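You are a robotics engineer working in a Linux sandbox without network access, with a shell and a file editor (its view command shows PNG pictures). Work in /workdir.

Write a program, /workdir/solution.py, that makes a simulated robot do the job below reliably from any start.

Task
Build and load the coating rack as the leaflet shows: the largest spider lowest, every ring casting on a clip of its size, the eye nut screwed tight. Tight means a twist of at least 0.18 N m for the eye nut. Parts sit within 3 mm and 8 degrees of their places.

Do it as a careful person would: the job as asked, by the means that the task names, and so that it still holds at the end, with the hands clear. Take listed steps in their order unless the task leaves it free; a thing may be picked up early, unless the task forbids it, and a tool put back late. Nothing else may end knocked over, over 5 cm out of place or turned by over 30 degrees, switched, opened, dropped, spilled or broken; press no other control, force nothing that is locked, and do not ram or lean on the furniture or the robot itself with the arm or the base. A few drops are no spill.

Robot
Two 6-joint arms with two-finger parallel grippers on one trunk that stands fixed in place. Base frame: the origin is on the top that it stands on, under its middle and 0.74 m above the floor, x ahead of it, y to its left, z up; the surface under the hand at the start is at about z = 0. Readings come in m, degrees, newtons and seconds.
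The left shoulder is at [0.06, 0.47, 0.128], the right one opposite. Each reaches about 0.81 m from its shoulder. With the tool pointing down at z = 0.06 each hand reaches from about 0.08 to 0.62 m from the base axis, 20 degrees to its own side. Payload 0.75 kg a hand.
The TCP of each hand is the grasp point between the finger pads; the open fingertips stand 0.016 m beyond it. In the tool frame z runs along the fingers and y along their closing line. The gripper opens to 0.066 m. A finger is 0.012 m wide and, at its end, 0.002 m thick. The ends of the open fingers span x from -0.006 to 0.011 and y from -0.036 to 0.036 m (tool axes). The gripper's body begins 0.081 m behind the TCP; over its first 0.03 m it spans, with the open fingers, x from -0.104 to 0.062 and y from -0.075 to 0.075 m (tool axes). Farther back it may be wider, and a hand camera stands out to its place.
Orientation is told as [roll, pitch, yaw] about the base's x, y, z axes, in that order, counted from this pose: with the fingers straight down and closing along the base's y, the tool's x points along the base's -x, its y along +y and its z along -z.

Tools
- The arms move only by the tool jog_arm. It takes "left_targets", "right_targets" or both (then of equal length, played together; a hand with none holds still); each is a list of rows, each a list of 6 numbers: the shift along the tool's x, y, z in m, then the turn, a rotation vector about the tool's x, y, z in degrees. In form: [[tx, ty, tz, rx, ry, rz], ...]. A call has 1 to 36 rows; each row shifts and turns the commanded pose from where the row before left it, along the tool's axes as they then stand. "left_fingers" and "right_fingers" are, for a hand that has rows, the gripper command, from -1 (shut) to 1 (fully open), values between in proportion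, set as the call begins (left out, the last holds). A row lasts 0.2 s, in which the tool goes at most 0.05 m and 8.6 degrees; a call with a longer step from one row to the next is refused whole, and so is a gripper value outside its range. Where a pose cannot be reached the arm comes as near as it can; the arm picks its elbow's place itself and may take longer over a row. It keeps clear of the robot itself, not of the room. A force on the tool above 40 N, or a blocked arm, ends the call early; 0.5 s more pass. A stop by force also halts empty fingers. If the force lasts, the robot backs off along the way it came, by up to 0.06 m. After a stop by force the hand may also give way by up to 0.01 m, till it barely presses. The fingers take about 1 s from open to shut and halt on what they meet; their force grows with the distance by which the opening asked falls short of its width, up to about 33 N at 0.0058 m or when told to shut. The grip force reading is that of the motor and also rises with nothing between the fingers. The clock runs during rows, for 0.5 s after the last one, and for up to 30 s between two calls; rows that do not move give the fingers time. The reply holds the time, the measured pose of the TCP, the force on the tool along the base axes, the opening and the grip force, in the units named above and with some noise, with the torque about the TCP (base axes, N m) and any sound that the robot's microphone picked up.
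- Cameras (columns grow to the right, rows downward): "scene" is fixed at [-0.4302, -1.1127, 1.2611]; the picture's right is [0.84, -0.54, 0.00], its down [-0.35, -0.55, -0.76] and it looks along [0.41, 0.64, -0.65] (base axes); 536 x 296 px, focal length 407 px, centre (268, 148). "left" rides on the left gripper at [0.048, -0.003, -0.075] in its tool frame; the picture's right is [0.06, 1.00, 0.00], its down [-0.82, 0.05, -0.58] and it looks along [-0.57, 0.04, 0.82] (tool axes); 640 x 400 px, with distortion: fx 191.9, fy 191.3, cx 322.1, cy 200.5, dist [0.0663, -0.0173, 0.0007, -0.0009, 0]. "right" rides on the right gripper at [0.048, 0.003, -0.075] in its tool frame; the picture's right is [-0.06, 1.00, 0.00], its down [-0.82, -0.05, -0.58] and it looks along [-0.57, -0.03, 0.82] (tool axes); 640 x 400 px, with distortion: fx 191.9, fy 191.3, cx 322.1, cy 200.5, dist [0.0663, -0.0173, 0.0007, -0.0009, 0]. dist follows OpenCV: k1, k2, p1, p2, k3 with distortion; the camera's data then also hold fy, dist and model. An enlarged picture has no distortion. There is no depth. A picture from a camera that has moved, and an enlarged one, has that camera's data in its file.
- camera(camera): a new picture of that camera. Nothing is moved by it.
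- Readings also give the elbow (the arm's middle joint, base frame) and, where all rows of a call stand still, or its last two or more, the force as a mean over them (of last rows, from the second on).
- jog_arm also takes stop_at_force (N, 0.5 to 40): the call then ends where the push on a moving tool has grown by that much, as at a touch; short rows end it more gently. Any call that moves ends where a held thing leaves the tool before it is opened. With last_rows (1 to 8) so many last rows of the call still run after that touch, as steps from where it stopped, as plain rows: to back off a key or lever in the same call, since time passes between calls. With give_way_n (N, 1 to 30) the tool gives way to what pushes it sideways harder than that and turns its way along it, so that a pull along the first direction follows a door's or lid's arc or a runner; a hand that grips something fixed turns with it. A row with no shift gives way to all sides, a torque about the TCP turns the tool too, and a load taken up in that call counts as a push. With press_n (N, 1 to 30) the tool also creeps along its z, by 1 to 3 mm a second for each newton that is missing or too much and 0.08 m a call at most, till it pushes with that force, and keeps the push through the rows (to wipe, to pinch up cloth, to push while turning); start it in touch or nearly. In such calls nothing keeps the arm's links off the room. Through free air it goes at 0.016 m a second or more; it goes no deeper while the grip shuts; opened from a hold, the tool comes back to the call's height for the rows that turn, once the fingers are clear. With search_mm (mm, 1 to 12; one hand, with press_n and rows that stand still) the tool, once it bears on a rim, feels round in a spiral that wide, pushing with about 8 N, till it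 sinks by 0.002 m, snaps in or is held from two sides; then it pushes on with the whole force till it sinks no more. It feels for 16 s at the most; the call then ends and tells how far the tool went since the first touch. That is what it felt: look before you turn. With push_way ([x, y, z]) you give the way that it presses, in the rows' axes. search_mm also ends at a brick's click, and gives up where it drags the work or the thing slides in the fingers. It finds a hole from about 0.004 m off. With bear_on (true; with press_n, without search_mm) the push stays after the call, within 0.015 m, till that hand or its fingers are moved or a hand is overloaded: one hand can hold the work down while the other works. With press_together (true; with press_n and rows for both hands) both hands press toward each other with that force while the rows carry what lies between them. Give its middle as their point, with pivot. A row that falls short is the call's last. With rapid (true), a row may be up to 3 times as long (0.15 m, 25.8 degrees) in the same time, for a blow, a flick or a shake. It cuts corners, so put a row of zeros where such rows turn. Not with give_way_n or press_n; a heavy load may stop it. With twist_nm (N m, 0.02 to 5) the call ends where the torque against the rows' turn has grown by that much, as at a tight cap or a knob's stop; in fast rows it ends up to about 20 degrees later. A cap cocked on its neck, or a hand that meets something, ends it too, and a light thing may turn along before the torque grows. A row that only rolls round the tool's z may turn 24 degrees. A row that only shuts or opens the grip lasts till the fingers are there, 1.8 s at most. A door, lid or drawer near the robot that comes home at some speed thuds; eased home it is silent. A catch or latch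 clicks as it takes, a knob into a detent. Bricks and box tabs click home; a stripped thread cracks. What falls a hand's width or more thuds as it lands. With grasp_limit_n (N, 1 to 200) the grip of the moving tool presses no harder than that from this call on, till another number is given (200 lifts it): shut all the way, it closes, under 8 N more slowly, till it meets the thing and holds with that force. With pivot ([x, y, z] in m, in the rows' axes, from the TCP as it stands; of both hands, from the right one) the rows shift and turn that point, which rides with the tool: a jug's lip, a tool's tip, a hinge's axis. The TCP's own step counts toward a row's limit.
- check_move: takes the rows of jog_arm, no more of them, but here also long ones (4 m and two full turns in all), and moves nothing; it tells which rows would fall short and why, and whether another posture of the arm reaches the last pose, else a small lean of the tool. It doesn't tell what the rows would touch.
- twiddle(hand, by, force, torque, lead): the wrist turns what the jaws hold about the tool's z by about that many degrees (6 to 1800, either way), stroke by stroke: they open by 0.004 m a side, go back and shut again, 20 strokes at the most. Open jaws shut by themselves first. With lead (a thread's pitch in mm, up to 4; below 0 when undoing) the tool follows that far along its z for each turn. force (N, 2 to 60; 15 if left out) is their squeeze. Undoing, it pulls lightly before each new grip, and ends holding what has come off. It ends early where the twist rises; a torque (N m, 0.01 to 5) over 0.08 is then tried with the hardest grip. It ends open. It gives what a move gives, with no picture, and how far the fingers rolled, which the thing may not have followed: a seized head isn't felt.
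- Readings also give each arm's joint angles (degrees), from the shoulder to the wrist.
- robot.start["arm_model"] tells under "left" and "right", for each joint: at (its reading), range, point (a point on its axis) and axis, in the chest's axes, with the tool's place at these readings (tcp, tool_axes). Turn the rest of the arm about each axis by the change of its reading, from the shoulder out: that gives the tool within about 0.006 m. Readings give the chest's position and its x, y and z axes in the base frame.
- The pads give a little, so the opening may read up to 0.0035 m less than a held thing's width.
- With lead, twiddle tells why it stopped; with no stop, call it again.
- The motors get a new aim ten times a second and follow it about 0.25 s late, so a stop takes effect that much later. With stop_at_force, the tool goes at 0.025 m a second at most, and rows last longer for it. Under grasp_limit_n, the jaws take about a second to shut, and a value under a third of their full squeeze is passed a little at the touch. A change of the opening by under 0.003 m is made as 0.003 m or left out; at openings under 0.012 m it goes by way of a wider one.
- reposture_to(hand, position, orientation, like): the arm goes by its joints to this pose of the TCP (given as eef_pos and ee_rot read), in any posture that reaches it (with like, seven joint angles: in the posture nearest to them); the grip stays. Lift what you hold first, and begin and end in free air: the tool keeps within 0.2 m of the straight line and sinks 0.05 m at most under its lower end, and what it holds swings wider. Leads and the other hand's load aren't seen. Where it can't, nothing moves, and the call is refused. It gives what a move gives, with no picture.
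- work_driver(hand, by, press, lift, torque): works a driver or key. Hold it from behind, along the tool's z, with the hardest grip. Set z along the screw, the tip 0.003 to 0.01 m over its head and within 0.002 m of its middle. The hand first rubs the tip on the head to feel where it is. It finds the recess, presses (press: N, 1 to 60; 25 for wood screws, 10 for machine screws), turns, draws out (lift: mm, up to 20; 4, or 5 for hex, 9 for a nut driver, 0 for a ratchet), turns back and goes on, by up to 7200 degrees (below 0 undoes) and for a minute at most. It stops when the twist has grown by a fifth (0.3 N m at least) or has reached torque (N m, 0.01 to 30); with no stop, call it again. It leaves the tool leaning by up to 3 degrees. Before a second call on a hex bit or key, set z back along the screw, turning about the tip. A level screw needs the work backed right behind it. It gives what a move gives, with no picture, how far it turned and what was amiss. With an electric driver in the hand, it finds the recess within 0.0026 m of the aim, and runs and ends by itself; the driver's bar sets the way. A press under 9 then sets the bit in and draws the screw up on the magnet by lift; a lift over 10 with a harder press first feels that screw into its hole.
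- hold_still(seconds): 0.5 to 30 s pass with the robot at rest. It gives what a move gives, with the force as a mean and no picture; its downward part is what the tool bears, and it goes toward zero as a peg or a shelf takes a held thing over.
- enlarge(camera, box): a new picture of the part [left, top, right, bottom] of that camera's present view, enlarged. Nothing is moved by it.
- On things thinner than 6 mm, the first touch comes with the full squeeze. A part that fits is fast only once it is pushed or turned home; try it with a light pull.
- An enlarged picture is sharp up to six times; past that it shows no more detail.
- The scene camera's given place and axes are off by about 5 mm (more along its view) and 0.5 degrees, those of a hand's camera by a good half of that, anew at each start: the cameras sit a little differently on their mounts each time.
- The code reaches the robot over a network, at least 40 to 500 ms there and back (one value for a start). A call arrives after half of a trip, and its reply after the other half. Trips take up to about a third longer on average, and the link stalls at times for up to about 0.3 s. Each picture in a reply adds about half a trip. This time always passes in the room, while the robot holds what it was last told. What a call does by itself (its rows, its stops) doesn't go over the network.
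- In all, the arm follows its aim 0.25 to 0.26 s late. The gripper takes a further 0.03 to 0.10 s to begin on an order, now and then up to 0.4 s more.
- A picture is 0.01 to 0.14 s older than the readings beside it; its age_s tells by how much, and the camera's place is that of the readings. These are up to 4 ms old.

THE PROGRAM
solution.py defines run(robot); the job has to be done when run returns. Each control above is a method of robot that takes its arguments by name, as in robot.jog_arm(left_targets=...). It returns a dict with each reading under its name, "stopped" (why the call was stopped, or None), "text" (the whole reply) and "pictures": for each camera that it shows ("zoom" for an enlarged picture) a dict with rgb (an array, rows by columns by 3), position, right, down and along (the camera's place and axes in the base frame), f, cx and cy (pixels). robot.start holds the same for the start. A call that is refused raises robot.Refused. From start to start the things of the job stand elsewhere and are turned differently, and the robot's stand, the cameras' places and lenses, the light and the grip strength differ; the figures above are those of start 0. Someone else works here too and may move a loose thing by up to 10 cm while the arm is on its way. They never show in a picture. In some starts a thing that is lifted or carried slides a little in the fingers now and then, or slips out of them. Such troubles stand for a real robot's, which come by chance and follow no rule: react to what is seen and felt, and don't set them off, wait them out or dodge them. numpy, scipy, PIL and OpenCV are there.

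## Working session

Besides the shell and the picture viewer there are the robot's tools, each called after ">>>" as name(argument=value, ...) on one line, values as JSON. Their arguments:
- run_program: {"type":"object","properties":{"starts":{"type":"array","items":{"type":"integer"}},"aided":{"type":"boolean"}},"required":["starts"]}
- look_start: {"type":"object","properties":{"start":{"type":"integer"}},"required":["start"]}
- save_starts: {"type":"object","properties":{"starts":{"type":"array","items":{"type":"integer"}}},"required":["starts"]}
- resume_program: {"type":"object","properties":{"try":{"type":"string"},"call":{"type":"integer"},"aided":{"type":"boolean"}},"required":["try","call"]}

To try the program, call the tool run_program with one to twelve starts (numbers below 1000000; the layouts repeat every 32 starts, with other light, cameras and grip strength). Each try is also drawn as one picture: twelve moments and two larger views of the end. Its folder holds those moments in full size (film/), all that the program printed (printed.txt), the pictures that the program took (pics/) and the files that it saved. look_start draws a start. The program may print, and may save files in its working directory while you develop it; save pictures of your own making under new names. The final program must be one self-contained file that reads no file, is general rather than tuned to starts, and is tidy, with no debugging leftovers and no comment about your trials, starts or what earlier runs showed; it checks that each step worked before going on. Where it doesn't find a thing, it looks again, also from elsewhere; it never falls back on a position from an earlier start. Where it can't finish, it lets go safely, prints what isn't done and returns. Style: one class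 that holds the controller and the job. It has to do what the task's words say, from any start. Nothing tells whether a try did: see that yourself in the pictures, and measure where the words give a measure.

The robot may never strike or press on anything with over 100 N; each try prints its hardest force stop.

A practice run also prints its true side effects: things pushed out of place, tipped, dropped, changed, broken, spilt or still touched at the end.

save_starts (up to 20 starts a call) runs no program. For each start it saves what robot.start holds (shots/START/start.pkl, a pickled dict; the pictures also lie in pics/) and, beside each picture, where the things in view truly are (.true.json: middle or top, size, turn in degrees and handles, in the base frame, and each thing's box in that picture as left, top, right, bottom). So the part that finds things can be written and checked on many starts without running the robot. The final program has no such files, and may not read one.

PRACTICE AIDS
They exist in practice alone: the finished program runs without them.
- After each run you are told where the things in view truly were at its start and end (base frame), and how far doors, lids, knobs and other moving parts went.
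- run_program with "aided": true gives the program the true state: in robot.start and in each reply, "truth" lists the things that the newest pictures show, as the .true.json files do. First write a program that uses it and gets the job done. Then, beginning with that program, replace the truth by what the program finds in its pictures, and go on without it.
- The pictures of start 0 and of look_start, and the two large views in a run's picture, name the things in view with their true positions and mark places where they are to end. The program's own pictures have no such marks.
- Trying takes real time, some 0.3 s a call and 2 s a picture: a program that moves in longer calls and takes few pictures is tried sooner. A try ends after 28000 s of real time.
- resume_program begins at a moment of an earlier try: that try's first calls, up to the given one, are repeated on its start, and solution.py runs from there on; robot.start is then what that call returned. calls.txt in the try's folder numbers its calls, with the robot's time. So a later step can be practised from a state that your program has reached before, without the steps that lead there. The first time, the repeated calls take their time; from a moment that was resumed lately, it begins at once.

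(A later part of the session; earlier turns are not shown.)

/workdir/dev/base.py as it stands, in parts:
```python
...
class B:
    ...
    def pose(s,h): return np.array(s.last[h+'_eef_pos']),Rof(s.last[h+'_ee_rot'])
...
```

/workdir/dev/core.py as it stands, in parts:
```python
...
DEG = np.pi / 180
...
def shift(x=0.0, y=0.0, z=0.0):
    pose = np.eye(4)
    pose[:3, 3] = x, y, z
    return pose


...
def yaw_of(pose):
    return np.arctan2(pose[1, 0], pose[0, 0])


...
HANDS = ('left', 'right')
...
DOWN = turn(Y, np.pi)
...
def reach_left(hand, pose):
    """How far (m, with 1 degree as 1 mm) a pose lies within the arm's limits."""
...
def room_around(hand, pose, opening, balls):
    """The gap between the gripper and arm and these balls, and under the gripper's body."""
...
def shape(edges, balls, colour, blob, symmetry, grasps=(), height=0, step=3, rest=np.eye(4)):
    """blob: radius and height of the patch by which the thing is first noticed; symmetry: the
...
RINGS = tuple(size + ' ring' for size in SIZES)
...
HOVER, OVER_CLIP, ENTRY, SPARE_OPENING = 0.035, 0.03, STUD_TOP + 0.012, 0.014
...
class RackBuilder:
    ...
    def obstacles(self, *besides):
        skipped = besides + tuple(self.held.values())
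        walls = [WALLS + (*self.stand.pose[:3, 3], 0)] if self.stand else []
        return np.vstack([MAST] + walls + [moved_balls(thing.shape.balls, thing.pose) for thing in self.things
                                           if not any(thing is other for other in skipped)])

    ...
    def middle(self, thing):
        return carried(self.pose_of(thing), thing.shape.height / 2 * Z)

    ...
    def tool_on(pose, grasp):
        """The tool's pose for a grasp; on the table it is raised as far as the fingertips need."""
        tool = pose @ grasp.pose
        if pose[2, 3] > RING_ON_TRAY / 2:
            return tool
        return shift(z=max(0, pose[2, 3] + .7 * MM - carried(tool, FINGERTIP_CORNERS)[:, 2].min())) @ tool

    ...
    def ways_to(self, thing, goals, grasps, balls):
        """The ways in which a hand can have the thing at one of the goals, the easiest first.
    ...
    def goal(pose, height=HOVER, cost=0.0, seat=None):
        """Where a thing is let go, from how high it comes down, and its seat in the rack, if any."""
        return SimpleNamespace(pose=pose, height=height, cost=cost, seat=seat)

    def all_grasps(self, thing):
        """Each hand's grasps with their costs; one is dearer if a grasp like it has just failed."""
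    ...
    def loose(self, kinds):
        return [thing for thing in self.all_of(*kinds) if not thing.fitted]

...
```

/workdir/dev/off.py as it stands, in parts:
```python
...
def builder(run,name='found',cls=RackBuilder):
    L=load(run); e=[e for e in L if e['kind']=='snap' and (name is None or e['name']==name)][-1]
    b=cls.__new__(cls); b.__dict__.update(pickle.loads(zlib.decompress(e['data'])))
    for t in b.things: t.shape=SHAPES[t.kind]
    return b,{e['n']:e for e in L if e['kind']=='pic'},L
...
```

```bash
cd /workdir; cat src/d_motion.py src/e_seeing.py | head -c 29500
```

```text
# ---------------------------------------------------------------- the controller and the job

# Spread of the joints' offsets, of their sag and of the camera's seat, and of one look's noise.
ERROR_SPREAD = np.r_[np.array([1, 1.5, 1.5, 3, 3, 3]) * DEG, .001, .02, .03, .15, .15, .001,
                     .003, .003, .004, .01, .01, .01]
LOOK_NOISE = np.repeat([.25 * MM, .08 * DEG], 3)
FINGER_NOISE = np.repeat([.15 * MM, .4 * DEG], 3)
# How far a thing may be from where it is expected: shifts and turns about the room's axes.
ROUGHLY = np.array([.02, .02, .015, .07, .07, .3])
LOOSELY = np.array([.03, .03, .0007, .01, .01, .5])
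RESTING = np.array([.01, .01, .0015, .006, .006, .3])
ON_TABLE = np.array([.01, .01, .0001, .002, .002, .3])
ON_POST = np.array([.002, .002, .0015, .02, .02, .2])
IN_FINGERS = np.array([.003, .003, .002, .05, .05, .05])
HOVER, OVER_CLIP, ENTRY, SPARE_OPENING = 0.035, 0.03, STUD_TOP + 0.012, 0.014
RELAY_COST, SPIDER_PLAY = 3.0, 2 * DEG
# Small shifts and turns that free a part which catches on the post.
WIGGLES = [np.eye(4)] + [flat(x * MM, y * MM, yaw * DEG) for x, y, yaw in (
    (2, 0, 4), (0, 2, -4), (-2, 0, 4), (0, -2, -4), (0, 0, 0))]
# The nut: how high its base stands when it meets the thread, the thread's pitch, how far the
# wrist turns either way, and the twist (N m) to reach, with a margin over the 0.18 asked.
THREAD_START, PITCH, WRIST_RANGE, TIGHT = STUD_TOP - 0.0075, 1.25 * MM, 160 * DEG, 0.25
ON_EYE = shift(z=0.04) @ DOWN
STOCK = {('tray',): 1, RINGS: 12, SPIDERS: 3, ('collar',): 1, ('spacer',): 3, NUTS: 1}
SEARCH_PLACES = {
    'left': ((.28, .28), (.18, .15), (.42, .40), (.30, .0), (.45, .1), (.15, .4), (.3, .6)),
    'right': ((.30, -.15), (.47, -.35), (.18, -.42), (.62, -.28), (.46, .0), (.33, -.5), (.15, -.1),
              (.55, -.6), (.3, .1))}


class RackBuilder:
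    """Drives both arms, keeps track of the things on the table and does the job.

    A step that fails raises RuntimeError; the step above it tries again or gives up.
    """

    def __init__(self, robot):
        self.robot = robot
        self.reply = robot.start
        self.aim = {hand: self.reading(hand) for hand in HANDS}
        self.aim_unsure = dict.fromkeys(HANDS, True)
        self.lag_learned = {hand: np.zeros((3, 6)) for hand in HANDS}
        self.errors = {hand: np.zeros(18) for hand in HANDS}
        self.lens = {hand: robot.start['pictures'][hand] for hand in HANDS}
        self.told_mount = {hand: inv(self.reading(hand)) @ self.told_camera(self.lens[hand])
                           for hand in HANDS}
        self.held = dict.fromkeys(HANDS)
        self.stand, self.things, self.sightings = None, [], []
        self.last_seen = np.zeros(2)
        self.failed_ways = []
        self.nut_tight = False
        self.random = np.random.default_rng(1)

    # ------------------------------------------------------------ where the arms are

    def reading(self, hand):
        pose = shift(*self.reply[hand + '_eef_pos'])
        pose[:3, :3] = Rotation.from_euler('xyz', self.reply[hand + '_ee_rot'], degrees=True).as_matrix()
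        return pose @ DOWN

    @staticmethod
    def told_camera(picture):
        return from_axes(picture['position'], [picture[axis] for axis in ('right', 'down', 'along')])

    def joints(self, hand):
        return solve_joints(hand, self.reading(hand))

    def joint_errors(self, hand, q):
        return self.errors[hand][:6] + self.errors[hand][6:12] * gravity_levers(hand, q)

    def tool(self, hand, q=None):
        """Where the tool truly is at these (or the present) joint readings."""
        q = self.joints(hand) if q is None else q
        return chain(hand, q + self.joint_errors(hand, q))[0]

    def joints_for(self, hand, pose):
        q = solve_joints(hand, leaned(hand, pose))
        return np.clip(q - self.joint_errors(hand, q - self.joint_errors(hand, q)), JOINT_LOW, JOINT_HIGH)

    def mount(self, hand):
        return MOUNT[hand] @ from_twist(self.errors[hand][12:])

    def opening(self, hand):
        return self.reply[hand + '_gripper_width']

    def bearing(self, hand):
        """Whether the hand presses on something, beyond what the joints' friction feigns."""
        return self.reply[hand + '_wrist_force'][2] > 10

    # ------------------------------------------------------------ moving

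    def lag(self, hand, q, way):
        """Command minus reading while each joint slides `way` (-1, 1), or rests mid-play (0)."""
        out = norm(wrist_of(hand, chain(hand, q)[0])[:2])
        level = np.sin(q[1] + q[2])
        low = np.array([-.12, .39 - 4.85 * out, -.8 * level, -.13, -.16, -.12]) * DEG
        high = np.array([.12, .34 - 1.55 * out, -.1 * level, .13, .16, .12]) * DEG
        low, high = low + self.lag_learned[hand][-1], high + self.lag_learned[hand][1]
        return (high + low) / 2 + way * (high - low) / 2

    def drive(self, hand, commands, pace=1.0, rest=3, **options):
        """Sends the arm through these joint commands; False if something stopped it."""
        rows = []
        for q in commands:
            target = chain(hand, q)[0]
            way = to_twist(inv(self.aim[hand]) @ target)
            count = int(max(norm(way[:3]) / .035, norm(way[3:]) / (7.5 * DEG)) / pace) + 1
            for left in range(count, 0, -1):
                step = to_twist(inv(self.aim[hand]) @ target) / left
                self.aim[hand] = self.aim[hand] @ from_twist(step)
                rows.append(np.r_[step[:3], step[3:] / DEG].tolist())
        rows += [[0.0] * 6] * rest
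        for first in range(0, len(rows), 36):
            self.reply = self.robot.jog_arm(**{hand + '_targets': rows[first:first + 36]}, **options)
            if self.reply['stopped'] or 'out of reach' in self.reply['text']:
                self.lose_aim(hand)
                return False
        return True

    def lose_aim(self, hand):
        q = self.joints(hand)
        self.aim[hand] = chain(hand, q + self.lag(hand, q, 0))[0]
        self.aim_unsure[hand] = True

    def aim_at(self, hand, q):
        """Gives the arm a joint command close to its present one. Unlike rows, this is absolute."""
        aim = chain(hand, q)[0]
        try:
            self.reply = self.robot.reposture_to(
                hand=hand, position=aim[:3, 3].tolist(), like=(np.insert(q, 2, 0) / DEG).tolist(),
                orientation=Rotation.from_matrix((aim @ DOWN)[:3, :3]).as_euler('xyz', True).tolist())
        except self.robot.Refused:
            return self.drive(hand, [q])
        self.aim[hand], self.aim_unsure[hand] = aim, False
        if self.reply['stopped']:
            self.lose_aim(hand)
        return not self.reply['stopped']

    def follow(self, hand, path, **options):
        """Takes the joint readings along this path, with the friction's lag made up for."""
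        path = [self.joints(hand)] + list(path)
        ways = [np.clip((b - a) / (.1 * DEG), -1, 1) for a, b in zip(path, path[1:])]
        commands = [q + self.lag(hand, q, way) for q, way in zip(path, ways[:1] + ways)]
        return self.drive(hand, commands, **options)

    def straight(self, hand, start, goal, step=.02):
        way = to_twist(inv(start) @ goal)
        count = int(max(norm(way[:3]) / step, norm(way[3:]) / (6 * DEG))) + 1
        return [self.joints_for(hand, start @ from_twist(way * k / count)) for k in range(1, count + 1)]

    def glide(self, hand, goal, pace=.4, **options):
        return self.follow(hand, self.straight(hand, self.tool(hand), goal, .03 * pace), pace=pace,
                           **options)

    def rise(self, hand, height, pace=.5):
        return self.glide(hand, shift(z=height) @ self.tool(hand), pace)

    def settle(self, hand, goal, within=.5 * MM, tries=8):
        """Nudges the joints that are off, and learns their play, until the tool is at the goal."""
        wanted, extra = self.joints_for(hand, goal), np.zeros((3, 6))
        effect = jacobian(hand, wanted) * np.array([1, 1, .7, .07, .07, .07])[:, None]
        damped = np.linalg.solve(effect.T @ effect + .02 ** 2 * np.eye(6), effect.T @ effect)
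        for count in range(tries):
            q = self.joints(hand)
            if norm(effect @ (wanted - q)) < within * (1 + count / 8):
                return True
            if self.bearing(hand):
                return False
            step = damped @ (wanted - q)
            way = np.sign(step).astype(int) * (norm(effect, axis=0) * np.abs(step) > .4 * within)
            target = q + step * np.abs(way)
            if not self.aim_at(hand, target + self.lag(hand, q, way) + extra[way, range(6)]):
                return False
            short = np.clip(target - self.joints(hand), -.3 * DEG, .3 * DEG)
            for side in (-1, 1):
                extra[side] += .3 * short * (way == side)
                learned = self.lag_learned[hand][side] + .2 * short * (way == side)
                self.lag_learned[hand][side] = np.clip(learned, -.8 * DEG, .8 * DEG)
        if norm(effect @ (wanted - self.joints(hand))) < 3 * within:
            return True
        self.lag_learned[hand] /= 2
        return False

    def obstacles(self, *besides):
        skipped = besides + tuple(self.held.values())
        walls = [WALLS + (*self.stand.pose[:3, 3], 0)] if self.stand else []
        return np.vstack([MAST] + walls + [moved_balls(thing.shape.balls, thing.pose) for thing in self.things
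                                           if not any(thing is other for other in skipped)])

    def room_to_pass(self, hand, pose, balls):
        gap = room_around(hand, pose, self.opening(hand), balls)
        thing = self.held[hand]
        if thing:
            load = moved_balls(thing.shape.balls, pose @ thing.grip)
            gap = min(gap, np.min(cdist(load[:, :3], balls[:, :3]) - balls[:, 3] - load[:, 3:]))
        return gap

    def travel(self, hand, goal):
        """Up, across at the lowest height that clears everything known, and down to the goal."""
        if self.aim_unsure[hand] and self.tool(hand)[2, 3] > .06:
            self.aim_at(hand, solve_joints(hand, self.aim[hand]))
        start, balls, best = self.tool(hand), self.obstacles(), (-np.inf, None)
        for swing_delay, height in itertools.product((1, .4, 2.5), (.07, .12, .17, .21, .25, .3, .35)):
            ends = [shift(z=max(0, height - end[2, 3])) @ end for end in (start, goal)]
            up, down = self.straight(hand, start, ends[0]), self.straight(hand, goal, ends[1])[::-1]
            count = int(np.abs((down[0] - up[-1]) * (1.8, 1.8, 1.3, 1, 1, 1)).max() / (7 * DEG)) + 2
            shares = np.linspace(0, 1, 2 * count - 1)[:, None] ** (swing_delay, 1, 1, 1, 1, 1)
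            across = up[-1] + shares * (down[0] - up[-1])
            poses = [self.tool(hand, q) for q in across]
            gap = min(min(self.room_to_pass(hand, pose, balls), pose[2, 3] - .03) for pose in poses)
            if gap > best[0] + MM:
                best = (gap, up + list(across[2::2]) + down[1:] + [self.joints_for(hand, goal)])
            if gap > .02:
                break
        if not self.follow(hand, best[1], rest=4):
            raise RuntimeError(f'the {hand} arm was stopped on its way')

    def park(self, hand):
        goal = flat(.25, SHOULDER[hand][1], z=.27) @ DOWN
        if norm(self.tool(hand)[:3, 3] - goal[:3, 3]) > .05:
            self.travel(hand, goal)

    def set_fingers(self, hand, opening, **options):
        command = float(np.clip(2 * opening / FULL_OPENING - 1, -1, 1))
        self.drive(hand, [], rest=2, **{hand + '_fingers': command}, **options)

    # ------------------------------------------------------------ seeing

    def camera(self, picture):
        return self.tool(picture['hand'], picture['q']) @ self.mount(picture['hand'])

    def photograph(self, hand, points=None, margin=0.0):
        """A picture by the hand's camera, enlarged on these points if there are any."""
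        if points is None:
            picture = self.robot.camera(camera=hand)['pictures'][hand]
        else:
            seen = carried(inv(self.tool(hand) @ self.mount(hand)), points)
            uv = np.clip(project(self.lens[hand], seen), 0, (640, 400))
            border = 3 + margin * self.lens[hand]['f'] / max(np.median(seen[:, 2]), .05)
            half = np.clip(np.max((np.ptp(uv, axis=0) / 2 + border) / (1.6, 1)), 34, 200) * np.array([1.6, 1])
            middle = np.clip((uv.min(0) + uv.max(0)) / 2, half, (640, 400) - half)
            box = np.r_[middle - half, middle + half].round().astype(int).tolist()
            picture = self.robot.enlarge(camera=hand, box=box)['pictures']['zoom']
        q = solve_joints(hand, self.told_camera(picture) @ inv(self.told_mount[hand]))
        return dict(picture, hand=hand, q=q, image=channels(picture['rgb']),
                    opening=self.opening(hand))

    def close_up(self, hand, thing, margin):
        return self.photograph(hand, carried(self.pose_of(thing), thing.shape.edges[:, :3]), margin)

    def pose_of(self, thing):
        for hand in HANDS:
            if self.held[hand] is thing:
                return self.tool(hand) @ thing.grip
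        return thing.pose

    def visible_edges(self, picture, thing, pose):
        hand, camera = picture['hand'], self.camera(picture)
        outline = edge_pixels(picture, inv(camera) @ pose, thing.shape.edges)
        points = carried(pose, outline.points)
        others = [moved_balls(other.shape.balls, self.pose_of(other)) for other in self.things
                  if other is not thing and other.kind not in ('tray', 'leaflet')
                  and not (thing.kind == 'post' and other.kind == 'stand')]
        own = moved_balls(thing.shape.balls, pose) * (1, 1, 1, .85)
        in_tool = carried(self.mount(hand) @ inv(camera), points)
        hidden = (behind_balls(points, camera[:3, 3], np.vstack([own] + others))
                  | behind_fingers(in_tool, self.mount(hand)[:3, 3], picture['opening']))
        return thing.shape.edges[in_frame(picture, outline.uv) & ~hidden]

    def measure(self, picture, thing, spread, radius=0.0, yaws=(0.0,), pose=None):
        """Fits a thing's outline near its expected pose; the fit's share says how well it holds."""
        camera, shape = self.camera(picture), thing.shape
        pose = self.pose_of(thing) if pose is None else pose
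        if thing.kind in NUTS:
            picture = shrunk(picture, min(1.0, norm(camera[:3, 3] - pose[:3, 3]) / picture['f'] / NUT_PIXEL))
        if thing.kind in RINGS + ('spacer',) and thing is self.held[picture['hand']]:
            picture = paled(picture)
        edges = self.visible_edges(picture, thing, pose)
        if len(edges) > 5 and (radius or len(yaws) > 1):
            centre = carried(pose, shape.height / 2 * Z)
            pose = best_on_grid(picture, camera, edges, pose, centre, radius, yaws, shape.step)
            edges = self.visible_edges(picture, thing, pose)
        if len(edges) < max(6, .2 * len(shape.edges)):
            return SimpleNamespace(pose=pose, share=0.0, count=0)
        to_room = np.kron(np.eye(2), pose[:3, :3]) / spread[:, None]
        fit = fit_outline(picture, inv(camera) @ pose, edges, to_room.T @ to_room,
                          1.3 * shape.step, (1.1 if thing.kind in NUTS else .6) * MM)
        fit.pose = camera @ fit.seen
        return fit

    @staticmethod
    def yaws_for(shape, span=np.pi):
        if not shape.symmetry:
            return (0.0,)
        span = min(span, np.pi / shape.symmetry)
        return np.linspace(-span, span, 2 * int(span * shape.radius / shape.step / 1.6) + 3)

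    def on_tray(self, points, margin=0.0):
        inside = np.zeros(points.shape[:-1], bool)
        for tray in self.all_of('tray'):
            inside |= np.all(np.abs(carried(inv(tray.pose), points)[..., :2]) < TRAY_HALF + margin, axis=-1)
        return inside

    def blobs(self, picture, shape, floor):
        """Places at the floor's height where a patch of the shape's colour and size stands out."""
        radius, height = shape.blob
        cell, hand, camera = max(2 * MM, radius / 8), picture['hand'], self.camera(picture)
        middle = self.stand.pose[1, 3] if self.stand else 0
        x, y = np.meshgrid(np.arange(.0, .73, cell), np.arange(-.7, .7, cell) + middle)
        grid = np.dstack([x, y, np.full_like(x, floor + height)])
        seen = carried(inv(camera), grid)
        uv = project(picture, seen)
        clear = in_frame(picture, uv) & ~behind_fingers(
            carried(self.mount(hand), seen), self.mount(hand)[:3, 3], picture['opening'])
        clear &= self.on_tray(grid) == (floor > 0)
        colour = grey_closing(pixels_at(picture['image'], uv) @ shape.colour, int(1.3 * radius / cell))
        means = []
        for sigma in np.array([.6, 1.3]) * radius / cell:
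            weight = cv2.GaussianBlur(clear * 1.0, (0, 0), sigma)
            means.append(cv2.GaussianBlur(colour * clear, (0, 0), sigma) / (weight + 1e-6))
        contrast = (means[0] - means[1]) * clear
        peaks = (contrast == maximum_filter(contrast, int(2.5 * radius / cell))) & (contrast > 2.5)
        return grid[peaks][np.argsort(-contrast[peaks])]

    def explained(self, picture, place):
        """Whether a known thing lies at this place or hides it."""
        balls = self.obstacles(*self.all_of('tray'))
        middles = [self.middle(thing) for thing in self.things if thing.shape.grasps]
        return (behind_balls(place[None], self.camera(picture)[:3, 3], balls * (1, 1, 1, 1.3))[0]
                or np.min(norm(balls[:, :3] - place, axis=1) - balls[:, 3]) < 4 * MM
                or any(norm(middle - place) < .015 for middle in middles))

    @staticmethod
    def new_thing(kind, pose):
        return SimpleNamespace(kind=kind, shape=SHAPES[kind], pose=pose, grip=None, fitted=False)

    def middle(self, thing):
        return carried(self.pose_of(thing), thing.shape.height / 2 * Z)

    def identify(self, picture, kinds, place, floor, spread):
        """Which of these kinds best explains what the picture shows at a place."""
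        candidates, sight = [], place - self.camera(picture)[:3, 3]
        for kind in kinds:
            shape = SHAPES[kind]
            height = floor + carried(shape.rest, shape.height / 2 * Z)[2]
            middle = place + sight * (height - place[2]) / sight[2]
            thing = self.new_thing(kind, flat(*middle[:2], z=floor) @ shape.rest)
            fit = self.measure(picture, thing, spread, 5.5 * shape.step, self.yaws_for(shape))
            thing.pose = fit.pose
            candidates.append((fit.share * min(1, fit.count / len(shape.edges) / .55), thing))
        return max(candidates, key=lambda candidate: candidate[0])

    def all_of(self, *kinds):
        return [thing for thing in self.things if thing.kind in kinds]

    def overlook(self, hand, place):
        """Goes to where the camera sees this part of the table from high above."""
        self.park(OTHER[hand])
        out = np.array([np.clip(place[0] - .05, .2, .34), min(place[1], .45)]) - SHOULDER[hand][:2]
        eye = SHOULDER[hand][:2] + unit(out) * np.clip(norm(out), .22, .38)
        self.travel(hand, facing(np.r_[eye, .40], np.r_[place, 0], 0))
        if not self.held[hand] and self.opening(hand) < FULL_OPENING - 2 * MM:
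            self.set_fingers(hand, FULL_OPENING)

    def scan(self, hand, wanted, spread):
        """Adds what the camera now shows of the wanted things: {kinds that look alike: number}."""
        picture = self.photograph(hand)
        for kinds, number in wanted.items():
            for floor in (RING_ON_TRAY, 0) if kinds[0] in RINGS else (0,):
                places, misses = self.blobs(picture, SHAPES[kinds[len(kinds) // 2]], floor), 0
                for place in places:
                    if len(self.all_of(*kinds)) >= number or misses > 5:
                        break
                    if self.explained(picture, place):
                        continue
                    share, thing = self.identify(picture, kinds, place, floor, spread)
                    if share > .55:
                        close = self.close_up(hand, thing, .015)
                        share, thing = self.identify(close, kinds, self.middle(thing), floor, spread)
                    if share > .74 and not self.explained(picture, self.middle(thing)):
                        self.things.append(thing)
                    else:
                        misses += 1

    def search(self, hands, wanted, first=(), spread=LOOSELY):
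        """Looks over the table, from more and more places, until all wanted things are known."""
        for hand in hands:
            for place in tuple(first) + SEARCH_PLACES[hand]:
                wanted = {kinds: n for kinds, n in wanted.items() if len(self.all_of(*kinds)) < n}
                if not wanted:
                    return
                self.overlook(hand, place + self.random.normal(0, .015, 2))
                self.scan(hand, wanted, spread)
        for kinds, number in wanted.items():
            if len(self.all_of(*kinds)) < number:
                raise RuntimeError(f'could not find every {" or ".join(kinds)}')

    def find_leaflet(self, hand):
        """The leaflet's board stands behind the work, where the gripper's body could meet it."""
        behind = self.stand.pose[:2, 3] + (.2, 0)
        for side in (0, .12, -.12):
            self.overlook(hand, behind + (0, side))
            leaflet = self.new_thing('leaflet', flat(*behind))
            fit = self.measure(self.photograph(hand), leaflet, LOOSELY, .3, np.linspace(-.4, .4, 17))
            if fit.share > .7 and fit.count > .55 * len(leaflet.shape.edges):
                leaflet.pose = fit.pose
                self.things.append(leaflet)
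                return
        raise RuntimeError('could not find the leaflet')

    def find_post_turn(self, hand):
        """Turns the stand's frame to the flats of its square post, as several close looks show them."""
        flange, turns = carried(self.stand.pose, FLANGE_TOP * Z), []

        def awkwardness(pose):
            sight = carried(pose, MOUNT[hand][:3, 3]) - flange
            return norm(sight) + .4 * abs(np.arcsin(unit(sight)[2]) - 58 * DEG)

        for pose in sorted(self.viewpoints(hand, self.stand, 80), key=awkwardness)[:10]:
            self.travel(hand, pose)
            post = self.new_thing('post', self.stand.pose)
            fit = self.measure(self.close_up(hand, post, .006), post, ON_POST, .004, self.yaws_for(post.shape))
            if fit.share > .7 and fit.count > .5 * len(post.shape.edges):
                turns.append(np.exp(4j * yaw_of(fit.pose)))
                agreeing = [other for other in turns if abs(other - turns[-1]) < 4 * 3 * DEG]
                if len(agreeing) == 3:
                    self.stand.pose = flat(*flange[:2], np.angle(sum(agreeing)) / 4)
                    return
        raise RuntimeError('could not see how the post is turned')

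    # ------------------------------------------------------------ calibration

    def sighting_model(self, hand, q, pose):
        """How the errors (18), the thing's place (3) and a look's noise show in its seen pose."""
        tool = np.eye(4) if q is None else self.tool(hand, q)
        camera, back = tool @ self.mount(hand), np.kron(np.eye(2), pose[:3, :3].T)
        axes, lever = camera[:3, :3].T, pose[:3, 3] - camera[:3, 3]
        seat = -back @ np.vstack([np.hstack([axes, 0 * axes]), np.hstack([np.cross(axes, lever), axes])]).T
        joints, sag, noise = np.zeros((6, 6)), np.zeros((6, 6)), np.diag(FINGER_NOISE)
        if q is not None:
            joints = -back @ jacobian(hand, q + self.joint_errors(hand, q), pose[:3, 3])
            sag, noise = joints * gravity_levers(hand, q), seat * LOOK_NOISE
        return inv(camera) @ pose, np.hstack([joints, sag, seat]), back[:, (0, 1, 5)], noise @ noise.T

    def solve_errors(self):
        """Least squares over all sightings, for both arms' errors and the fixtures' places.
        Returns the information matrix."""
        fixtures = [thing for thing in self.things if thing.kind in ('stand', 'tray')]
        for thing in fixtures:
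            thing.pose = flat(*thing.pose[:2, 3], yaw_of(thing.pose))
        spread = np.r_[ERROR_SPREAD, ERROR_SPREAD, np.ones(3 * len(fixtures))]
        for softness in (1e4, 1e3, 100, 30):
            information = np.diag(spread ** -2)
            pull = -information[:, :36] @ np.concatenate([self.errors[hand] for hand in HANDS])
            for hand, q, thing, fit in self.sightings:
                seen, errors, place, noise = self.sighting_model(hand, q, thing.pose if thing else np.eye(4))
                rows = np.zeros((6, len(spread)))
                rows[:, 18 * HANDS.index(hand):][:, :18] = errors
                if thing:
                    rows[:, 36 + 3 * [t is thing for t in fixtures].index(True):][:, :3] = place
                blur = inv(np.eye(6) + fit.information @ noise)
                miss = to_twist(inv(fit.seen) @ seen)
                weight = 1 / (1 + miss @ blur @ fit.information @ miss / softness)
                information += weight * rows.T @ blur @ fit.information @ rows
                pull += weight * rows.T @ blur @ (fit.pull - fit.information @ miss)
            step = np.linalg.solve(information, pull)
            for k, hand in enumerate(HANDS):
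                self.errors[hand] += step[18 * k:18 * k + 18]
            for thing, (x, y, yaw) in zip(fixtures, step[36:].reshape(-1, 3)):
                thing.pose = shift(x, y) @ thing.pose @ turn(Z, yaw)
        return information

    def sight_fingers(self, hand):
        """The fingers' edges against the far wall show how the camera sits on the gripper."""
        self.travel(hand, flat(.45, .94 * SHOULDER[hand][1], z=.37) @ turn(Y, -55 * DEG) @ DOWN)
        for opening in (.025, FULL_OPENING):
            self.set_fingers(hand, opening)
            edges = finger_edges(self.opening(hand))
            picture = self.photograph(hand, carried(self.tool(hand), edges[:, :3]), .008)
            seen = inv(self.mount(hand))
            edges = edges[in_frame(picture, edge_pixels(picture, seen, edges).uv)]
            fit = fit_outline(picture, seen, edges, np.diag(np.repeat([.006, .02], 3) ** -2), .007)
            if fit.share > .75:
                self.sightings.append((hand, None, None, fit))
                self.solve_errors()

    def sight_fixture(self, hand, thing, rough=False):
        picture = self.close_up(hand, thing, .06 if rough else .02)
        fit = self.measure(picture, thing, ROUGHLY, .06 if rough else .018, self.yaws_for(thing.shape, .1))
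        if fit.share > .65 and fit.count > .35 * len(thing.shape.edges):
            self.sightings.append((hand, picture['q'], thing, fit))
            return True
        return False

    def viewpoints(self, hand, thing, number):
        """Random safe poses from which the hand's camera sees a fixture."""
        balls, poses = self.obstacles(), []
        for _ in range(40 * number):
            eye = self.random.uniform((.1, -.3, .2), (.4, .3, .42)) + thing.pose[1, 3] * Y
            target = thing.pose[:3, 3] + self.random.normal(0, .025, 3) + .03 * Z
            pose = facing(eye, target, self.random.uniform(-np.pi, np.pi))
            if (reach_left(hand, pose) > .015 and pose[2, 2] < -.7 and .1 < pose[0, 3] < .4
                    and pose[1, 3] * SENSE[hand] < .1 and abs(pose[1, 3]) < .55
                    and room_around(hand, pose, FULL_OPENING, balls) > .04):
                poses.append(pose)
            if len(poses) == number:
                break
        return poses

    def calibrate(self, hand, fixtures, looks):
        """Looks at the fixtures from the poses that tell most about the arm's errors."""
        self.park(OTHER[hand])
        views = [(thing, pose) for thing in fixtures for pose in self.viewpoints(hand, thing, 60)]
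        own, done = slice(18 * HANDS.index(hand), 18 * HANDS.index(hand) + 18), 0
        for _ in range(2 * looks):
            unsure = inv(self.solve_errors())[own, own]
            if done == looks:
                return

            def gain(view):
                q = solve_joints(hand, view[1])
                _, errors, _, noise = self.sighting_model(hand, q, view[0].pose)
                noise = noise + np.diag(np.array([.0002, .0002, .0005, .002, .002, 1]) ** 2)
                told = np.linalg.slogdet(np.eye(6) + inv(noise) @ errors @ unsure @ errors.T)[1]
                way = np.abs(q - self.joints(hand)).max()
                return told - way * (6 if done < 2 else .3)

            thing, pose = views.pop(int(np.argmax([gain(view) for view in views])))
            self.travel(hand, pose)
            done += self.sight_fixture(hand, thing, rough=done < 3)
        raise RuntimeError(f'could not calibrate the {hand} arm')

    def nearer_hand(self):
        return 'left' if self.stand.pose[1, 3] > 0 else 'right'

    @staticmethod
    def persist(step, *arguments, **options):
        """Does a step, up to three times if it fails."""
        for _ in range(2):
            try:
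                return step(*arguments, **options)
            except RuntimeError as trouble:
                print(f'Trying again: {trouble}.')
        return step(*arguments, **options)

    def survey(self):
        """Calibrates both arms and finds everything that the job needs."""
        for hand in HANDS:
     
```

```bash
cd /workdir; cat src/g_hands.py src/h_nut.py src/i_job.py src/z_end.py
```

```text
    # ------------------------------------------------------------ keeping track of things

    def sight(self, hand, thing, spread, radius=.006, span=.12, picture=None, share=.62):
        """The thing's pose, measured anew near the expected one; None if it isn't there."""
        picture = picture or self.close_up(hand, thing, radius + 3 * MM)
        fit = self.measure(picture, thing, spread, radius, self.yaws_for(thing.shape, span))
        return fit.pose if fit.share > share and fit.count >= 12 else None

    def sight_among(self, hand, thing, poses, otherwise=None):
        """The thing's pose, near whichever of these poses the picture bears out best, if any."""
        picture = self.photograph(hand, np.vstack([carried(pose, thing.shape.edges[:, :3]) for pose in poses]), .005)
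        fits = [self.measure(picture, thing, 2 * IN_FINGERS, .003, pose=pose) for pose in poses]
        best = max(fits, key=lambda fit: fit.share * min(1, fit.count / len(thing.shape.edges) / .4))
        return best.pose if best.share > .72 and best.count >= 12 else otherwise

    def best_views(self, hand, thing):
        """Poses from which the hand's camera sees much of a thing on the rack from nearby."""
        def worth(pose):
            view = dict(self.lens[hand], hand=hand, q=self.joints_for(hand, pose), opening=self.opening(hand))
            share = len(self.visible_edges(view, thing, thing.pose)) / len(thing.shape.edges)
            return share - 2 * norm(self.camera(view)[:3, 3] - thing.pose[:3, 3])

        return sorted(self.viewpoints(hand, thing, 60), key=worth, reverse=True)[:3]

    def forget(self, thing):
        """Has the thing looked for anew; with a ring, also the tray and the other loose rings."""
        lost = [thing] + (self.loose(RINGS + ('tray',)) if thing.kind in RINGS else [])
        self.things = [other for other in self.things if not any(other is one for one in lost)]
        self.last_seen = thing.pose[:2, 3]

    def locate(self, hand, thing, spread):
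        pose = self.sight(hand, thing, spread)
        if pose is None:
            self.forget(thing)
            raise RuntimeError(f'the {thing.kind} is not where it was')
        thing.pose = pose

    def rack_mark(self):
        """What shows the rack's place best from above: its top spider, or else its stand."""
        spiders = [thing for thing in self.all_of(*SPIDERS) if thing.fitted]
        return max(spiders, key=lambda spider: spider.pose[2, 3], default=self.stand)

    def move_rack(self, mark, seen):
        """Shifts the whole rack to where its mark is seen."""
        place = carried(seen, (STUD_TOP if mark is self.stand else .01) * Z)
        yaw = yaw_of(seen @ inv(mark.pose)) * (mark is not self.stand)
        yaw -= np.clip(yaw, -SPIDER_PLAY, SPIDER_PLAY)
        move = flat(*place[:2], yaw) @ shift(*-self.stand.pose[:2, 3])
        for thing in self.things:
            if thing.fitted or thing is self.stand:
                thing.pose = move @ thing.pose

    def find_rack(self, hand):
        """Looks for the rack from high above, and brings the hand back to its place over it."""
        mark, over = self.rack_mark(), inv(self.stand.pose) @ self.tool(hand)
        for side in (0, .1, -.1):
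            self.overlook(hand, self.stand.pose[:2, 3] + (0, side))
            seen = self.sight(hand, mark, LOOSELY, .12, np.pi, share=.52)
            if seen is not None:
                self.move_rack(mark, self.sight_among(hand, mark, [seen], seen))
                self.travel(hand, self.stand.pose @ over)
                return
        raise RuntimeError('could not find the rack')

    def track_rack(self, hand, points=None):
        """Measures the rack's mark, or its part round these points, as this hand sees it now."""
        mark = self.rack_mark()
        for last in (False, True):
            view = mark.shape.edges[:, :3] if points is None else points
            picture = self.photograph(hand, carried(mark.pose, view), .008 if points is None else .02)
            seen = self.sight(hand, mark, ON_POST, .003, .06, picture)
            if seen is not None:
                self.move_rack(mark, seen)
                return seen
            if not last:
                self.find_rack(hand)
        return mark.pose

    def confirm(self, hand, thing, seen, others):
        """Makes sure that a thing which was let go sits on its seat, if need be from better places.
        If not, it counts as loose again, at whichever of the other poses it is seen."""
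        if self.sits_at(seen, thing.pose):
            return
        astray = None
        for pose in self.best_views(hand, thing):
            self.travel(hand, pose)
            seen = self.sight_among(hand, thing, others)
            if self.sits_at(seen, thing.pose):
                return
            astray = seen if astray is None else astray
        if astray is None:
            self.forget(thing)
            raise RuntimeError(f'the {thing.kind} is not in its place')
        thing.pose = astray
        raise RuntimeError(f'the {thing.kind} does not sit right')

    @staticmethod
    def sits_at(seen, seat):
        """Whether a measured pose is the seat's, as far as the camera can tell."""
        if seen is None:
            return False
        off = inv(seat) @ seen
        return norm(off[:2, 3]) < 4 * MM and abs(off[2, 3]) < 5 * MM and off[2, 2] > np.cos(10 * DEG)

    # ------------------------------------------------------------ picking and placing

    def pick(self, hand, thing, grasp):
        self.park(OTHER[hand])
        self.set_fingers(hand, grasp.width + SPARE_OPENING)
        self.travel(hand, shift(z=HOVER) @ self.tool_on(thing.pose, grasp))
        for height in (.012, 0):
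            self.locate(hand, thing, ON_TABLE if thing.kind in NUTS else RESTING)
            goal = shift(z=height) @ self.tool_on(thing.pose, grasp)
            self.glide(hand, goal)
            self.settle(hand, goal, 1.5 * MM if height else .6 * MM)
            if self.bearing(hand) and self.tool(hand)[2, 3] > goal[2, 3] + 3 * MM:
                raise RuntimeError(f'the fingers do not get down round the {thing.kind}')
        if thing.kind == 'lying nut':
            # Its eye is safe in the pads only if the fingertips touch the table.
            self.glide(hand, shift(z=-2.5 * MM) @ goal)
        self.set_fingers(hand, 0)
        centred = shift(y=(inv(goal) @ self.tool(hand))[1, 3]) @ inv(self.tool(hand)) @ thing.pose
        self.held[hand], thing.grip, thing.width = thing, centred, grasp.width
        self.rise(hand, HOVER)
        self.check_grip(hand)

    def check_held(self, hand):
        if self.opening(hand) < self.held[hand].width / 2:
            raise RuntimeError(f'the {self.held[hand].kind} is not in the fingers')

    def check_grip(self, hand):
        """Measures how the held thing lies in the fingers now; the nut mirrors them too much for that."""
        self.check_held(hand)
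        thing = self.held[hand]
        if thing.kind in NUTS:
            return
        pose = self.sight(hand, thing, IN_FINGERS, .004)
        if pose is None:
            slips = [shift(*PAD + slide * Z) @ turn(Y, swing * DEG) @ shift(*-PAD)
                     for slide in (-.003, 0, .003, .006) for swing in range(-30, 31, 10)]
            pose = self.sight_among(hand, thing, [self.tool(hand) @ slip @ thing.grip for slip in slips])
        if pose is None:
            raise RuntimeError(f'the {thing.kind} has shifted in the fingers')
        thing.grip = inv(self.tool(hand)) @ pose

    def carry(self, hand, pose):
        self.travel(hand, pose @ inv(self.held[hand].grip))
        self.check_grip(hand)

    def bring(self, hand, pose, within=None):
        """Takes the held thing straight to this pose; False if something holds it up."""
        thing = self.held[hand]
        goal = pose @ inv(thing.grip)
        if self.glide(hand, goal) and within:
            self.settle(hand, goal, within)
        self.check_held(hand)
        short = self.pose_of(thing)[2, 3] - pose[2, 3]
        return short + self.reply[hand + '_wrist_force'][2] * .25 * MM < 5 * MM

    def release(self, hand, pose, height):
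        """Lets go of the thing, which comes to rest at this pose, and lifts the hand off it."""
        thing = self.held[hand]
        thing.pose, self.held[hand] = pose, None
        self.set_fingers(hand, thing.width + SPARE_OPENING)
        self.rise(hand, height)

    def set_down(self, hand, spot):
        thing = self.held[hand]
        self.carry(hand, shift(z=HOVER) @ spot)
        tips = carried(spot @ inv(thing.grip), FINGERTIP_CORNERS)[:, 2].min()
        low = shift(z=max(.5 * MM, MM - tips)) @ spot
        self.bring(hand, shift(z=7 * MM) @ low, 1.5 * MM)
        self.bring(hand, low)
        if thing.kind == 'lying nut' and spot[2, 2] > .5:
            thing.kind, thing.shape, spot = 'nut', SHAPES['nut'], spot @ inv(NEARLY_UPRIGHT)
        self.release(hand, spot, HOVER)

    def lower_on_post(self, hand, goal):
        """Takes the held thing over the stud and down to the goal. Returns its seat."""
        thing, height = self.held[hand], goal.pose[2, 3]
        self.carry(hand, shift(z=goal.height) @ goal.pose)
        before = self.stand.pose
        self.track_rack(hand)
        move = self.stand.pose @ inv(before)
        self.bring(hand, shift(z=STUD_TOP + .004 - height) @ move @ goal.pose, .5 * MM)
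        levels = np.r_[STUD_TOP - .006, STUD_TOP - .016, np.arange(POST_TOP - .005, 0, -.018)]
        for level in np.r_[levels[levels > height + .004], height]:
            pose = shift(z=level - height) @ move @ goal.pose
            if not any(self.bring(hand, pose @ wiggle) for wiggle in WIGGLES):
                raise RuntimeError(f'the {thing.kind} does not go down the post')
        return move @ goal.seat

    def put_on_post(self, hand, goal):
        thing = self.held[hand]
        self.release(hand, self.lower_on_post(hand, goal), goal.height)
        stuck = [shift(z=height) @ thing.pose for height in np.arange(0, POST_TOP + .005 - thing.pose[2, 3], .004)]
        self.confirm(hand, thing, self.sight(hand, thing, ON_POST, 0), stuck)

    def put_on_stud(self, hand, goal):
        """Lets the nut sink onto the start of its thread; screwing shows whether it did."""
        self.release(hand, self.lower_on_post(hand, goal), SHAPES['nut'].height)

    def put_on_clip(self, hand, spider, arm):
        ring = self.held[hand]
        self.carry(hand, shift(z=OVER_CLIP) @ self.clip_seat(spider, arm))
        ends = carried(turn(Z, arm * np.pi / 2), np.outer((0, spider.shape.radius), X))
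        seat = self.clip_seat(spider, arm, self.track_rack(hand, ends))
        self.bring(hand, shift(z=.016) @ seat, .8 * MM)
        if not self.bring(hand, shift(z=1.5 * MM) @ seat, .8 * MM):
            raise RuntimeError(f'the {ring.kind} does not go over its clip')
        self.release(hand, seat, OVER_CLIP)
        perched = [seat @ shift(z=height) @ turn(axis, tilt * DEG) for height in (0, .005, .01, .014)
                   for axis in (X, Y) for tilt in (-30, -15, 0, 15, 30)]
        self.confirm(hand, ring, self.sight(hand, ring, ON_POST), perched)

    def put_away(self, hand):
        """Frees the hand: lifts it off the rack and sets what it still holds on a bare spot."""
        tool = self.tool(hand)
        self.rise(hand, max(.02, ENTRY + .03 - tool[2, 3]) if apart(tool, self.stand.pose) < .05 else .03)
        thing = self.held[hand]
        if thing is None:
            return
        if self.opening(hand) > 2 * MM:
            balls = self.obstacles()
            spot = min((spot.pose for spot in self.free_spots(thing.shape, balls, 150)), key=lambda spot:
                       self.strain(hand, spot @ inv(thing.grip), HOVER, thing.width + SPARE_OPENING, balls))
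            self.travel(hand, shift(z=1.5 * HOVER) @ spot @ inv(thing.grip))
            self.glide(hand, shift(z=3 * MM) @ spot @ inv(thing.grip), stop_at_force=10)
        self.release(hand, self.pose_of(thing), HOVER)
        self.forget(thing)

    # ------------------------------------------------------------ screwing

    @staticmethod
    def wrist_angle(hand, pose):
        """The last joint's angle, counted clockwise as seen from above."""
        return SENSE[hand] * solve_joints(hand, pose)[5]

    def over_eye(self, hand, nut, angle):
        """The tool's pose on the nut's axis, with the wrist at this angle."""
        pose = shift(*nut.pose[:3, 3]) @ ON_EYE
        return pose @ turn(Z, angle - self.wrist_angle(hand, pose))

    def roll(self, hand, angle):
        """Turns the wrist alone, and follows the thread. Returns the twist that is then felt."""
        angles = np.linspace(0, angle, int(angle / (7 * DEG)) + 2)[1:]
        poses = [self.aim[hand] @ flat(0, 0, part, PITCH * part / (2 * np.pi)) for part in angles]
        self.drive(hand, [solve_joints(hand, pose) for pose in poses], rest=2)
        return self.reply[hand + '_torque'][2]

    def stroke(self, hand, running, step):
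        """One clockwise stroke, in small steps once the nut resists; True if it is tight then.
        running: the twists felt so far while it ran freely."""
        felt = [0.0, 0.0]
        while np.mean(felt[-2:]) < TIGHT:
            left = WRIST_RANGE - self.wrist_angle(hand, self.reading(hand))
            if left < 3 * DEG or len(felt) > 60:
                return False
            twist = self.roll(hand, min(left, 2 * DEG if max(felt[-2:]) > .35 * TIGHT else step))
            felt.append(twist - np.median(running or [twist]))
            if felt[-1] < .35 * TIGHT:
                running.append(twist)
        return True

    def grip_eye(self, hand, nut, angle):
        """Rolls the open hand back to this wrist angle, grips the eye by its flats and bears down on it.
        The rack is measured before and after that half turn, so that the camera's errors cancel."""
        before = self.track_rack(hand)
        for part in np.linspace(self.wrist_angle(hand, self.tool(hand)), angle, 3):
            self.glide(hand, self.over_eye(hand, nut, part), pace=1)
        after = self.track_rack(hand)
        if apart(before, after) < .008:
            self.move_rack(self.rack_mark(), shift(*(before - after)[:3, 3] / 2) @ after)
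        goal = self.over_eye(hand, nut, angle)
        self.settle(hand, goal, .7 * MM, 5)
        self.set_fingers(hand, 0)
        if self.opening(hand) < 2.5 * MM:
            self.forget(nut)
            raise RuntimeError('the eye nut is not on its stud')
        self.glide(hand, shift(z=-5 * MM) @ goal)

    def grip_angle(self, hand, nut):
        """The wrist's angle at which the fingers meet the eye's flats with the longest way to turn."""
        return (self.wrist_angle(hand, nut.pose @ ON_EYE) + WRIST_RANGE) % np.pi - WRIST_RANGE

    def screw_down(self, hand, nut):
        """Runs the nut down in half turns until it is tight."""
        self.park(OTHER[hand])
        self.set_fingers(hand, FULL_OPENING)
        self.travel(hand, self.over_eye(hand, nut, min(self.grip_angle(hand, nut) + np.pi, WRIST_RANGE)))
        running = []
        for _ in range(16):
            angle, way_left = self.grip_angle(hand, nut), nut.pose[2, 3] - self.stack_height()
            try:
                self.grip_eye(hand, nut, angle)
                tight = self.stroke(hand, running, (20 if way_left > 1.6 * PITCH else 8) * DEG)
                turned = self.wrist_angle(hand, self.tool(hand)) - angle
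            finally:
                self.set_fingers(hand, FULL_OPENING)
            nut.pose = nut.pose @ flat(0, 0, -turned, -min(way_left, PITCH * turned / (2 * np.pi)))
            if tight and nut.pose[2, 3] > (THREAD_START + self.stack_height()) / 2:
                raise RuntimeError('the eye nut jams before it is down')
            if tight:
                return
        raise RuntimeError('the eye nut does not get tight')

    # ------------------------------------------------------------ the job

    def loose(self, kinds):
        return [thing for thing in self.all_of(*kinds) if not thing.fitted]

    def install(self, kinds, seats, fit_in):
        """Brings one loose thing of these kinds to one of the seats(), and returns it."""
        self.failed_ways = []
        for _ in range(14):
            self.persist(self.search, HANDS if self.last_seen[1] > 0 else HANDS[::-1], STOCK, [self.last_seen])
            astray = [thing for thing in self.loose(kinds) if thing.pose[2, 3] > RING_ON_TRAY + 3 * MM]
            way = self.plan_aside(kinds) or self.plan(astray or self.loose(kinds), seats())
            try:
                self.pick(way.hand, way.thing, way.grasp)
                if way.goal.seat is None:
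                    self.set_down(way.hand, way.goal.pose)
                    continue
                fit_in(way.hand, way.goal)
                way.thing.fitted = True
                return way.thing
            except RuntimeError as trouble:
                print(f'Trying again: {trouble}.')
                self.failed_ways.append(way)
                self.persist(self.put_away, way.hand)
        raise RuntimeError(f'the {kinds[0]} would not go to its place')

    def stack_height(self):
        return FLANGE_TOP + sum(thing.shape.height for thing in self.things
                                if thing.fitted and thing.kind not in RINGS + NUTS)

    def stack(self, kind):
        return self.install((kind,), lambda: self.post_seats(kind, self.stack_height()), self.put_on_post)

    def load(self, spider, arm):
        def seats():
            seat = self.clip_seat(spider, arm)
            return [self.goal(seat, OVER_CLIP, seat=seat)]

        self.install((spider.kind.replace('spider', 'ring'),), seats,
                     lambda hand, _: self.put_on_clip(hand, spider, arm))

    def fasten(self):
        if not any(nut.fitted for nut in self.all_of('nut')):
            self.install(NUTS, lambda: self.post_seats('nut', THREAD_START), self.put_on_stud)
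        self.screw_down(self.nearer_hand(), self.all_of('nut')[0])
        self.nut_tight = True

    def build(self):
        self.survey()
        for size in SIZES:
            self.stack('spacer')
            spider = self.stack(size + ' spider')
            for arm in range(4):
                self.load(spider, arm)
        self.stack('collar')
        self.persist(self.fasten)

    def not_done(self):
        parts = {'spacer': 3, 'collar': 1, **dict.fromkeys(SPIDERS, 1), **dict.fromkeys(RINGS, 4)}
        missing = {kind: number - sum(thing.fitted for thing in self.all_of(kind)) for kind, number in parts.items()}
        return ([f'{number} x {kind} not fitted' for kind, number in missing.items() if number]
                + ['eye nut not tight'] * (not self.nut_tight))

    def run(self):
        try:
            self.build()
        except (RuntimeError, self.robot.Refused) as trouble:
            print(f'Stopping: {trouble}.')
        for hand in HANDS:
            try:
                if self.held[hand]:
                    self.put_away(hand)
                self.set_fingers(hand, FULL_OPENING)
                self.park(hand)
            except (RuntimeError, self.robot.Refused) as trouble:
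                print(f'Could not clear the {hand} hand: {trouble}.')
        left = self.not_done()
        print('Not done: ' + ', '.join(left) + '.' if left else 'The rack is built and loaded, its eye nut tight.')

def run(robot):
    RackBuilder(robot).run()
```

```bash
cd /workdir/dev; cat > w6.py <<'E'
from off import *
import sys
for run in sys.argv[1:]:
    b,P,L=builder(run,None)
    print(run,'stand',(b.stand.pose[:3,3]*1e3).round(), [(t.kind,(t.pose[:3,3]*1e3).round(),round(yaw_of(t.pose)/DEG)) for t in b.things if t.kind in('tray','leaflet')])
    print([ (t.kind,(b.middle(t)*1e3).round(),round(yaw_of(t.pose)/DEG)) for t in b.things if not t.fitted and t.shape.grasps])
    for t in b.loose(RINGS):
        balls=b.obstacles(t)
        print(t.kind,(t.pose[:3,3]*1e3).round(),'ways',len(b.ways_to(t,[b.goal(t.pose)],b.all_grasps(t),balls)))
        for h in HANDS:
            rows=[]
            for g in t.shape.grasps:
                p=b.tool_on(t.pose,g); ps=(p,shift(z=HOVER)@p)
                rows.append((min(reach_left(h,q) for q in ps)*1e3,min(room_around(h,q,g.width+SPARE_OPENING,balls) for q in ps)*1e3,yaw_of(p@DOWN)/DEG,np.arcsin(p[2,0])/DEG))
            rows=np.array(rows); print(h,rows[np.argsort(-np.minimum(rows[:,0],rows[:,1]))[:4]].round(0).tolist())
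E
python w6.py 036_start14 036_start17 036_start20; ls ../runs/036_start14; tail -5 ../runs/036_start14/printed.txt
```

```text
036_start14 stand [304. -36.   0.] [('leaflet', array([507., -57.,   0.]), 0), ('tray', array([258., 208.,   0.]), -7)]
[('lying nut', array([ 404., -513.,    8.]), -88), ('collar', array([ 483., -484.,    5.]), 0), ('small ring', array([322., 100.,  22.]), -7)]
small ring [322. 100.  20.] ways 0
left [[2.0, 1.0, 173.0, -50.0], [7.0, -1.0, 173.0, -45.0], [7.0, -1.0, -7.0, 45.0], [12.0, -2.0, -7.0, 40.0]]
right [[-8.0, -6.0, -7.0, -50.0], [-9.0, -6.0, 173.0, 45.0], [-10.0, -6.0, -7.0, -45.0], [-12.0, -6.0, 173.0, 40.0]]
036_start17 stand [309. 151.   0.] [('leaflet', array([473., 210.,   0.]), -8), ('tray', array([297., 438.,   0.]), 3)]
[('collar', array([ 477., -237.,    5.]), 0), ('lying nut', array([ 405., -276.,    9.]), 109), ('small ring', array([379., 438.,   2.]), 2)]
small ring [379. 438.  -0.] ways 0
left [[38.0, -29.0, 2.0, 25.0], [-8.0, -29.0, -178.0, -25.0], [-8.0, -29.0, -178.0, -30.0], [33.0, -29.0, 2.0, 30.0]]
right [[-322.0, -34.0, -177.0, 50.0], [-323.0, -34.0, 3.0, -50.0], [-326.0, -35.0, -177.0, 45.0], [-327.0, -35.0, 3.0, -45.0]]
036_start20 stand [309.  11.   0.] [('leaflet', array([498., 108.,  -0.]), 1), ('tray', array([332., 315.,   1.]), 13)]
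[('lying nut', array([ 600., -219.,    8.]), -160), ('collar', array([ 473., -353.,    5.]), 0), ('small ring', array([446., 217.,  14.]), 10)]
small ring [446. 217.  11.] ways 0
left [[26.0, -5.0, 10.0, -40.0], [28.0, -6.0, -170.0, -5.0], [23.0, -6.0, -170.0, -20.0], [26.0, -6.0, -170.0, -10.0]]
right [[-102.0, -16.0, -170.0, 50.0], [-105.0, -8.0, 10.0, -50.0], [-109.0, -10.0, -170.0, 45.0], [-112.0, -6.0, 10.0, -45.0]]
calls.txt
film
film.png
log.pkl
pics
printed.txt
solution.py
Trying again: the right arm was stopped on its way.
 [407 put away]
MR MR MR MR> MR S SS SR SR SR Stopping: no hand can get at the small ring.
Not done: 1 x collar not fitted, 1 x small ring not fitted, eye nut not tight.
cpu 86 calls 669
```

```bash
cd /workdir/runs; cat 036_start14/printed.txt | tail -20; echo; tail -12 036_start17/printed.txt; echo;  tail -14 036_start20/printed.txt; ls 036_start14/film
```

```text
S LS LR LR> LR> LR> LR LR> LR LR S MS MR> MR   # 407 jog_arm STOPPED stopped in row 13 (right hand): the held thing left the tool; the commanded pose is now the measured one []
Trying again: the right arm was stopped on its way.
 [407 put away]
MR MR MR MR> MR S SS SR SR SR Stopping: no hand can get at the small ring.
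Not done: 1 x collar not fitted, 1 x small ring not fitted, eye nut not tight.
cpu 86 calls 669

S LS LR LR LR LR S MS> Trying again: the medium spider is not where it was.
 [309 put away]
MS> MS MR MR MR MR S SS SR Trying again: the small ring has shifted in the fingers.
 [514 put away]
SR SR SR Stopping: no hand can get at the small ring.
Not done: 1 x collar not fitted, 1 x small ring not fitted, eye nut not tight.
cpu 105 calls 651

S LS LR LR LR LR> LR S MS MR MR MR MR S SS SR SR   # 522 jog_arm STOPPED stopped in row 12 (left hand): the held thing left the tool; the commanded pose is now the measured one []
Trying again: the left arm was stopped on its way.
 [522 put away]
SR Trying again: the fingers do not get down round the small ring.
 [539 put away]
SR SR Stopping: no hand can get at the small ring.
Not done: 1 x collar not fitted, 1 x small ring not fitted, eye nut not tight.
cpu 56 calls 591
00_0s.png
01_47s.png
02_86s.png
03_139s.png
04_226s.png
05_318s.png
06_396s.png
07_549s.png
08_766s.png
09_955s.png
10_1117s.png
11_1264s.png
```

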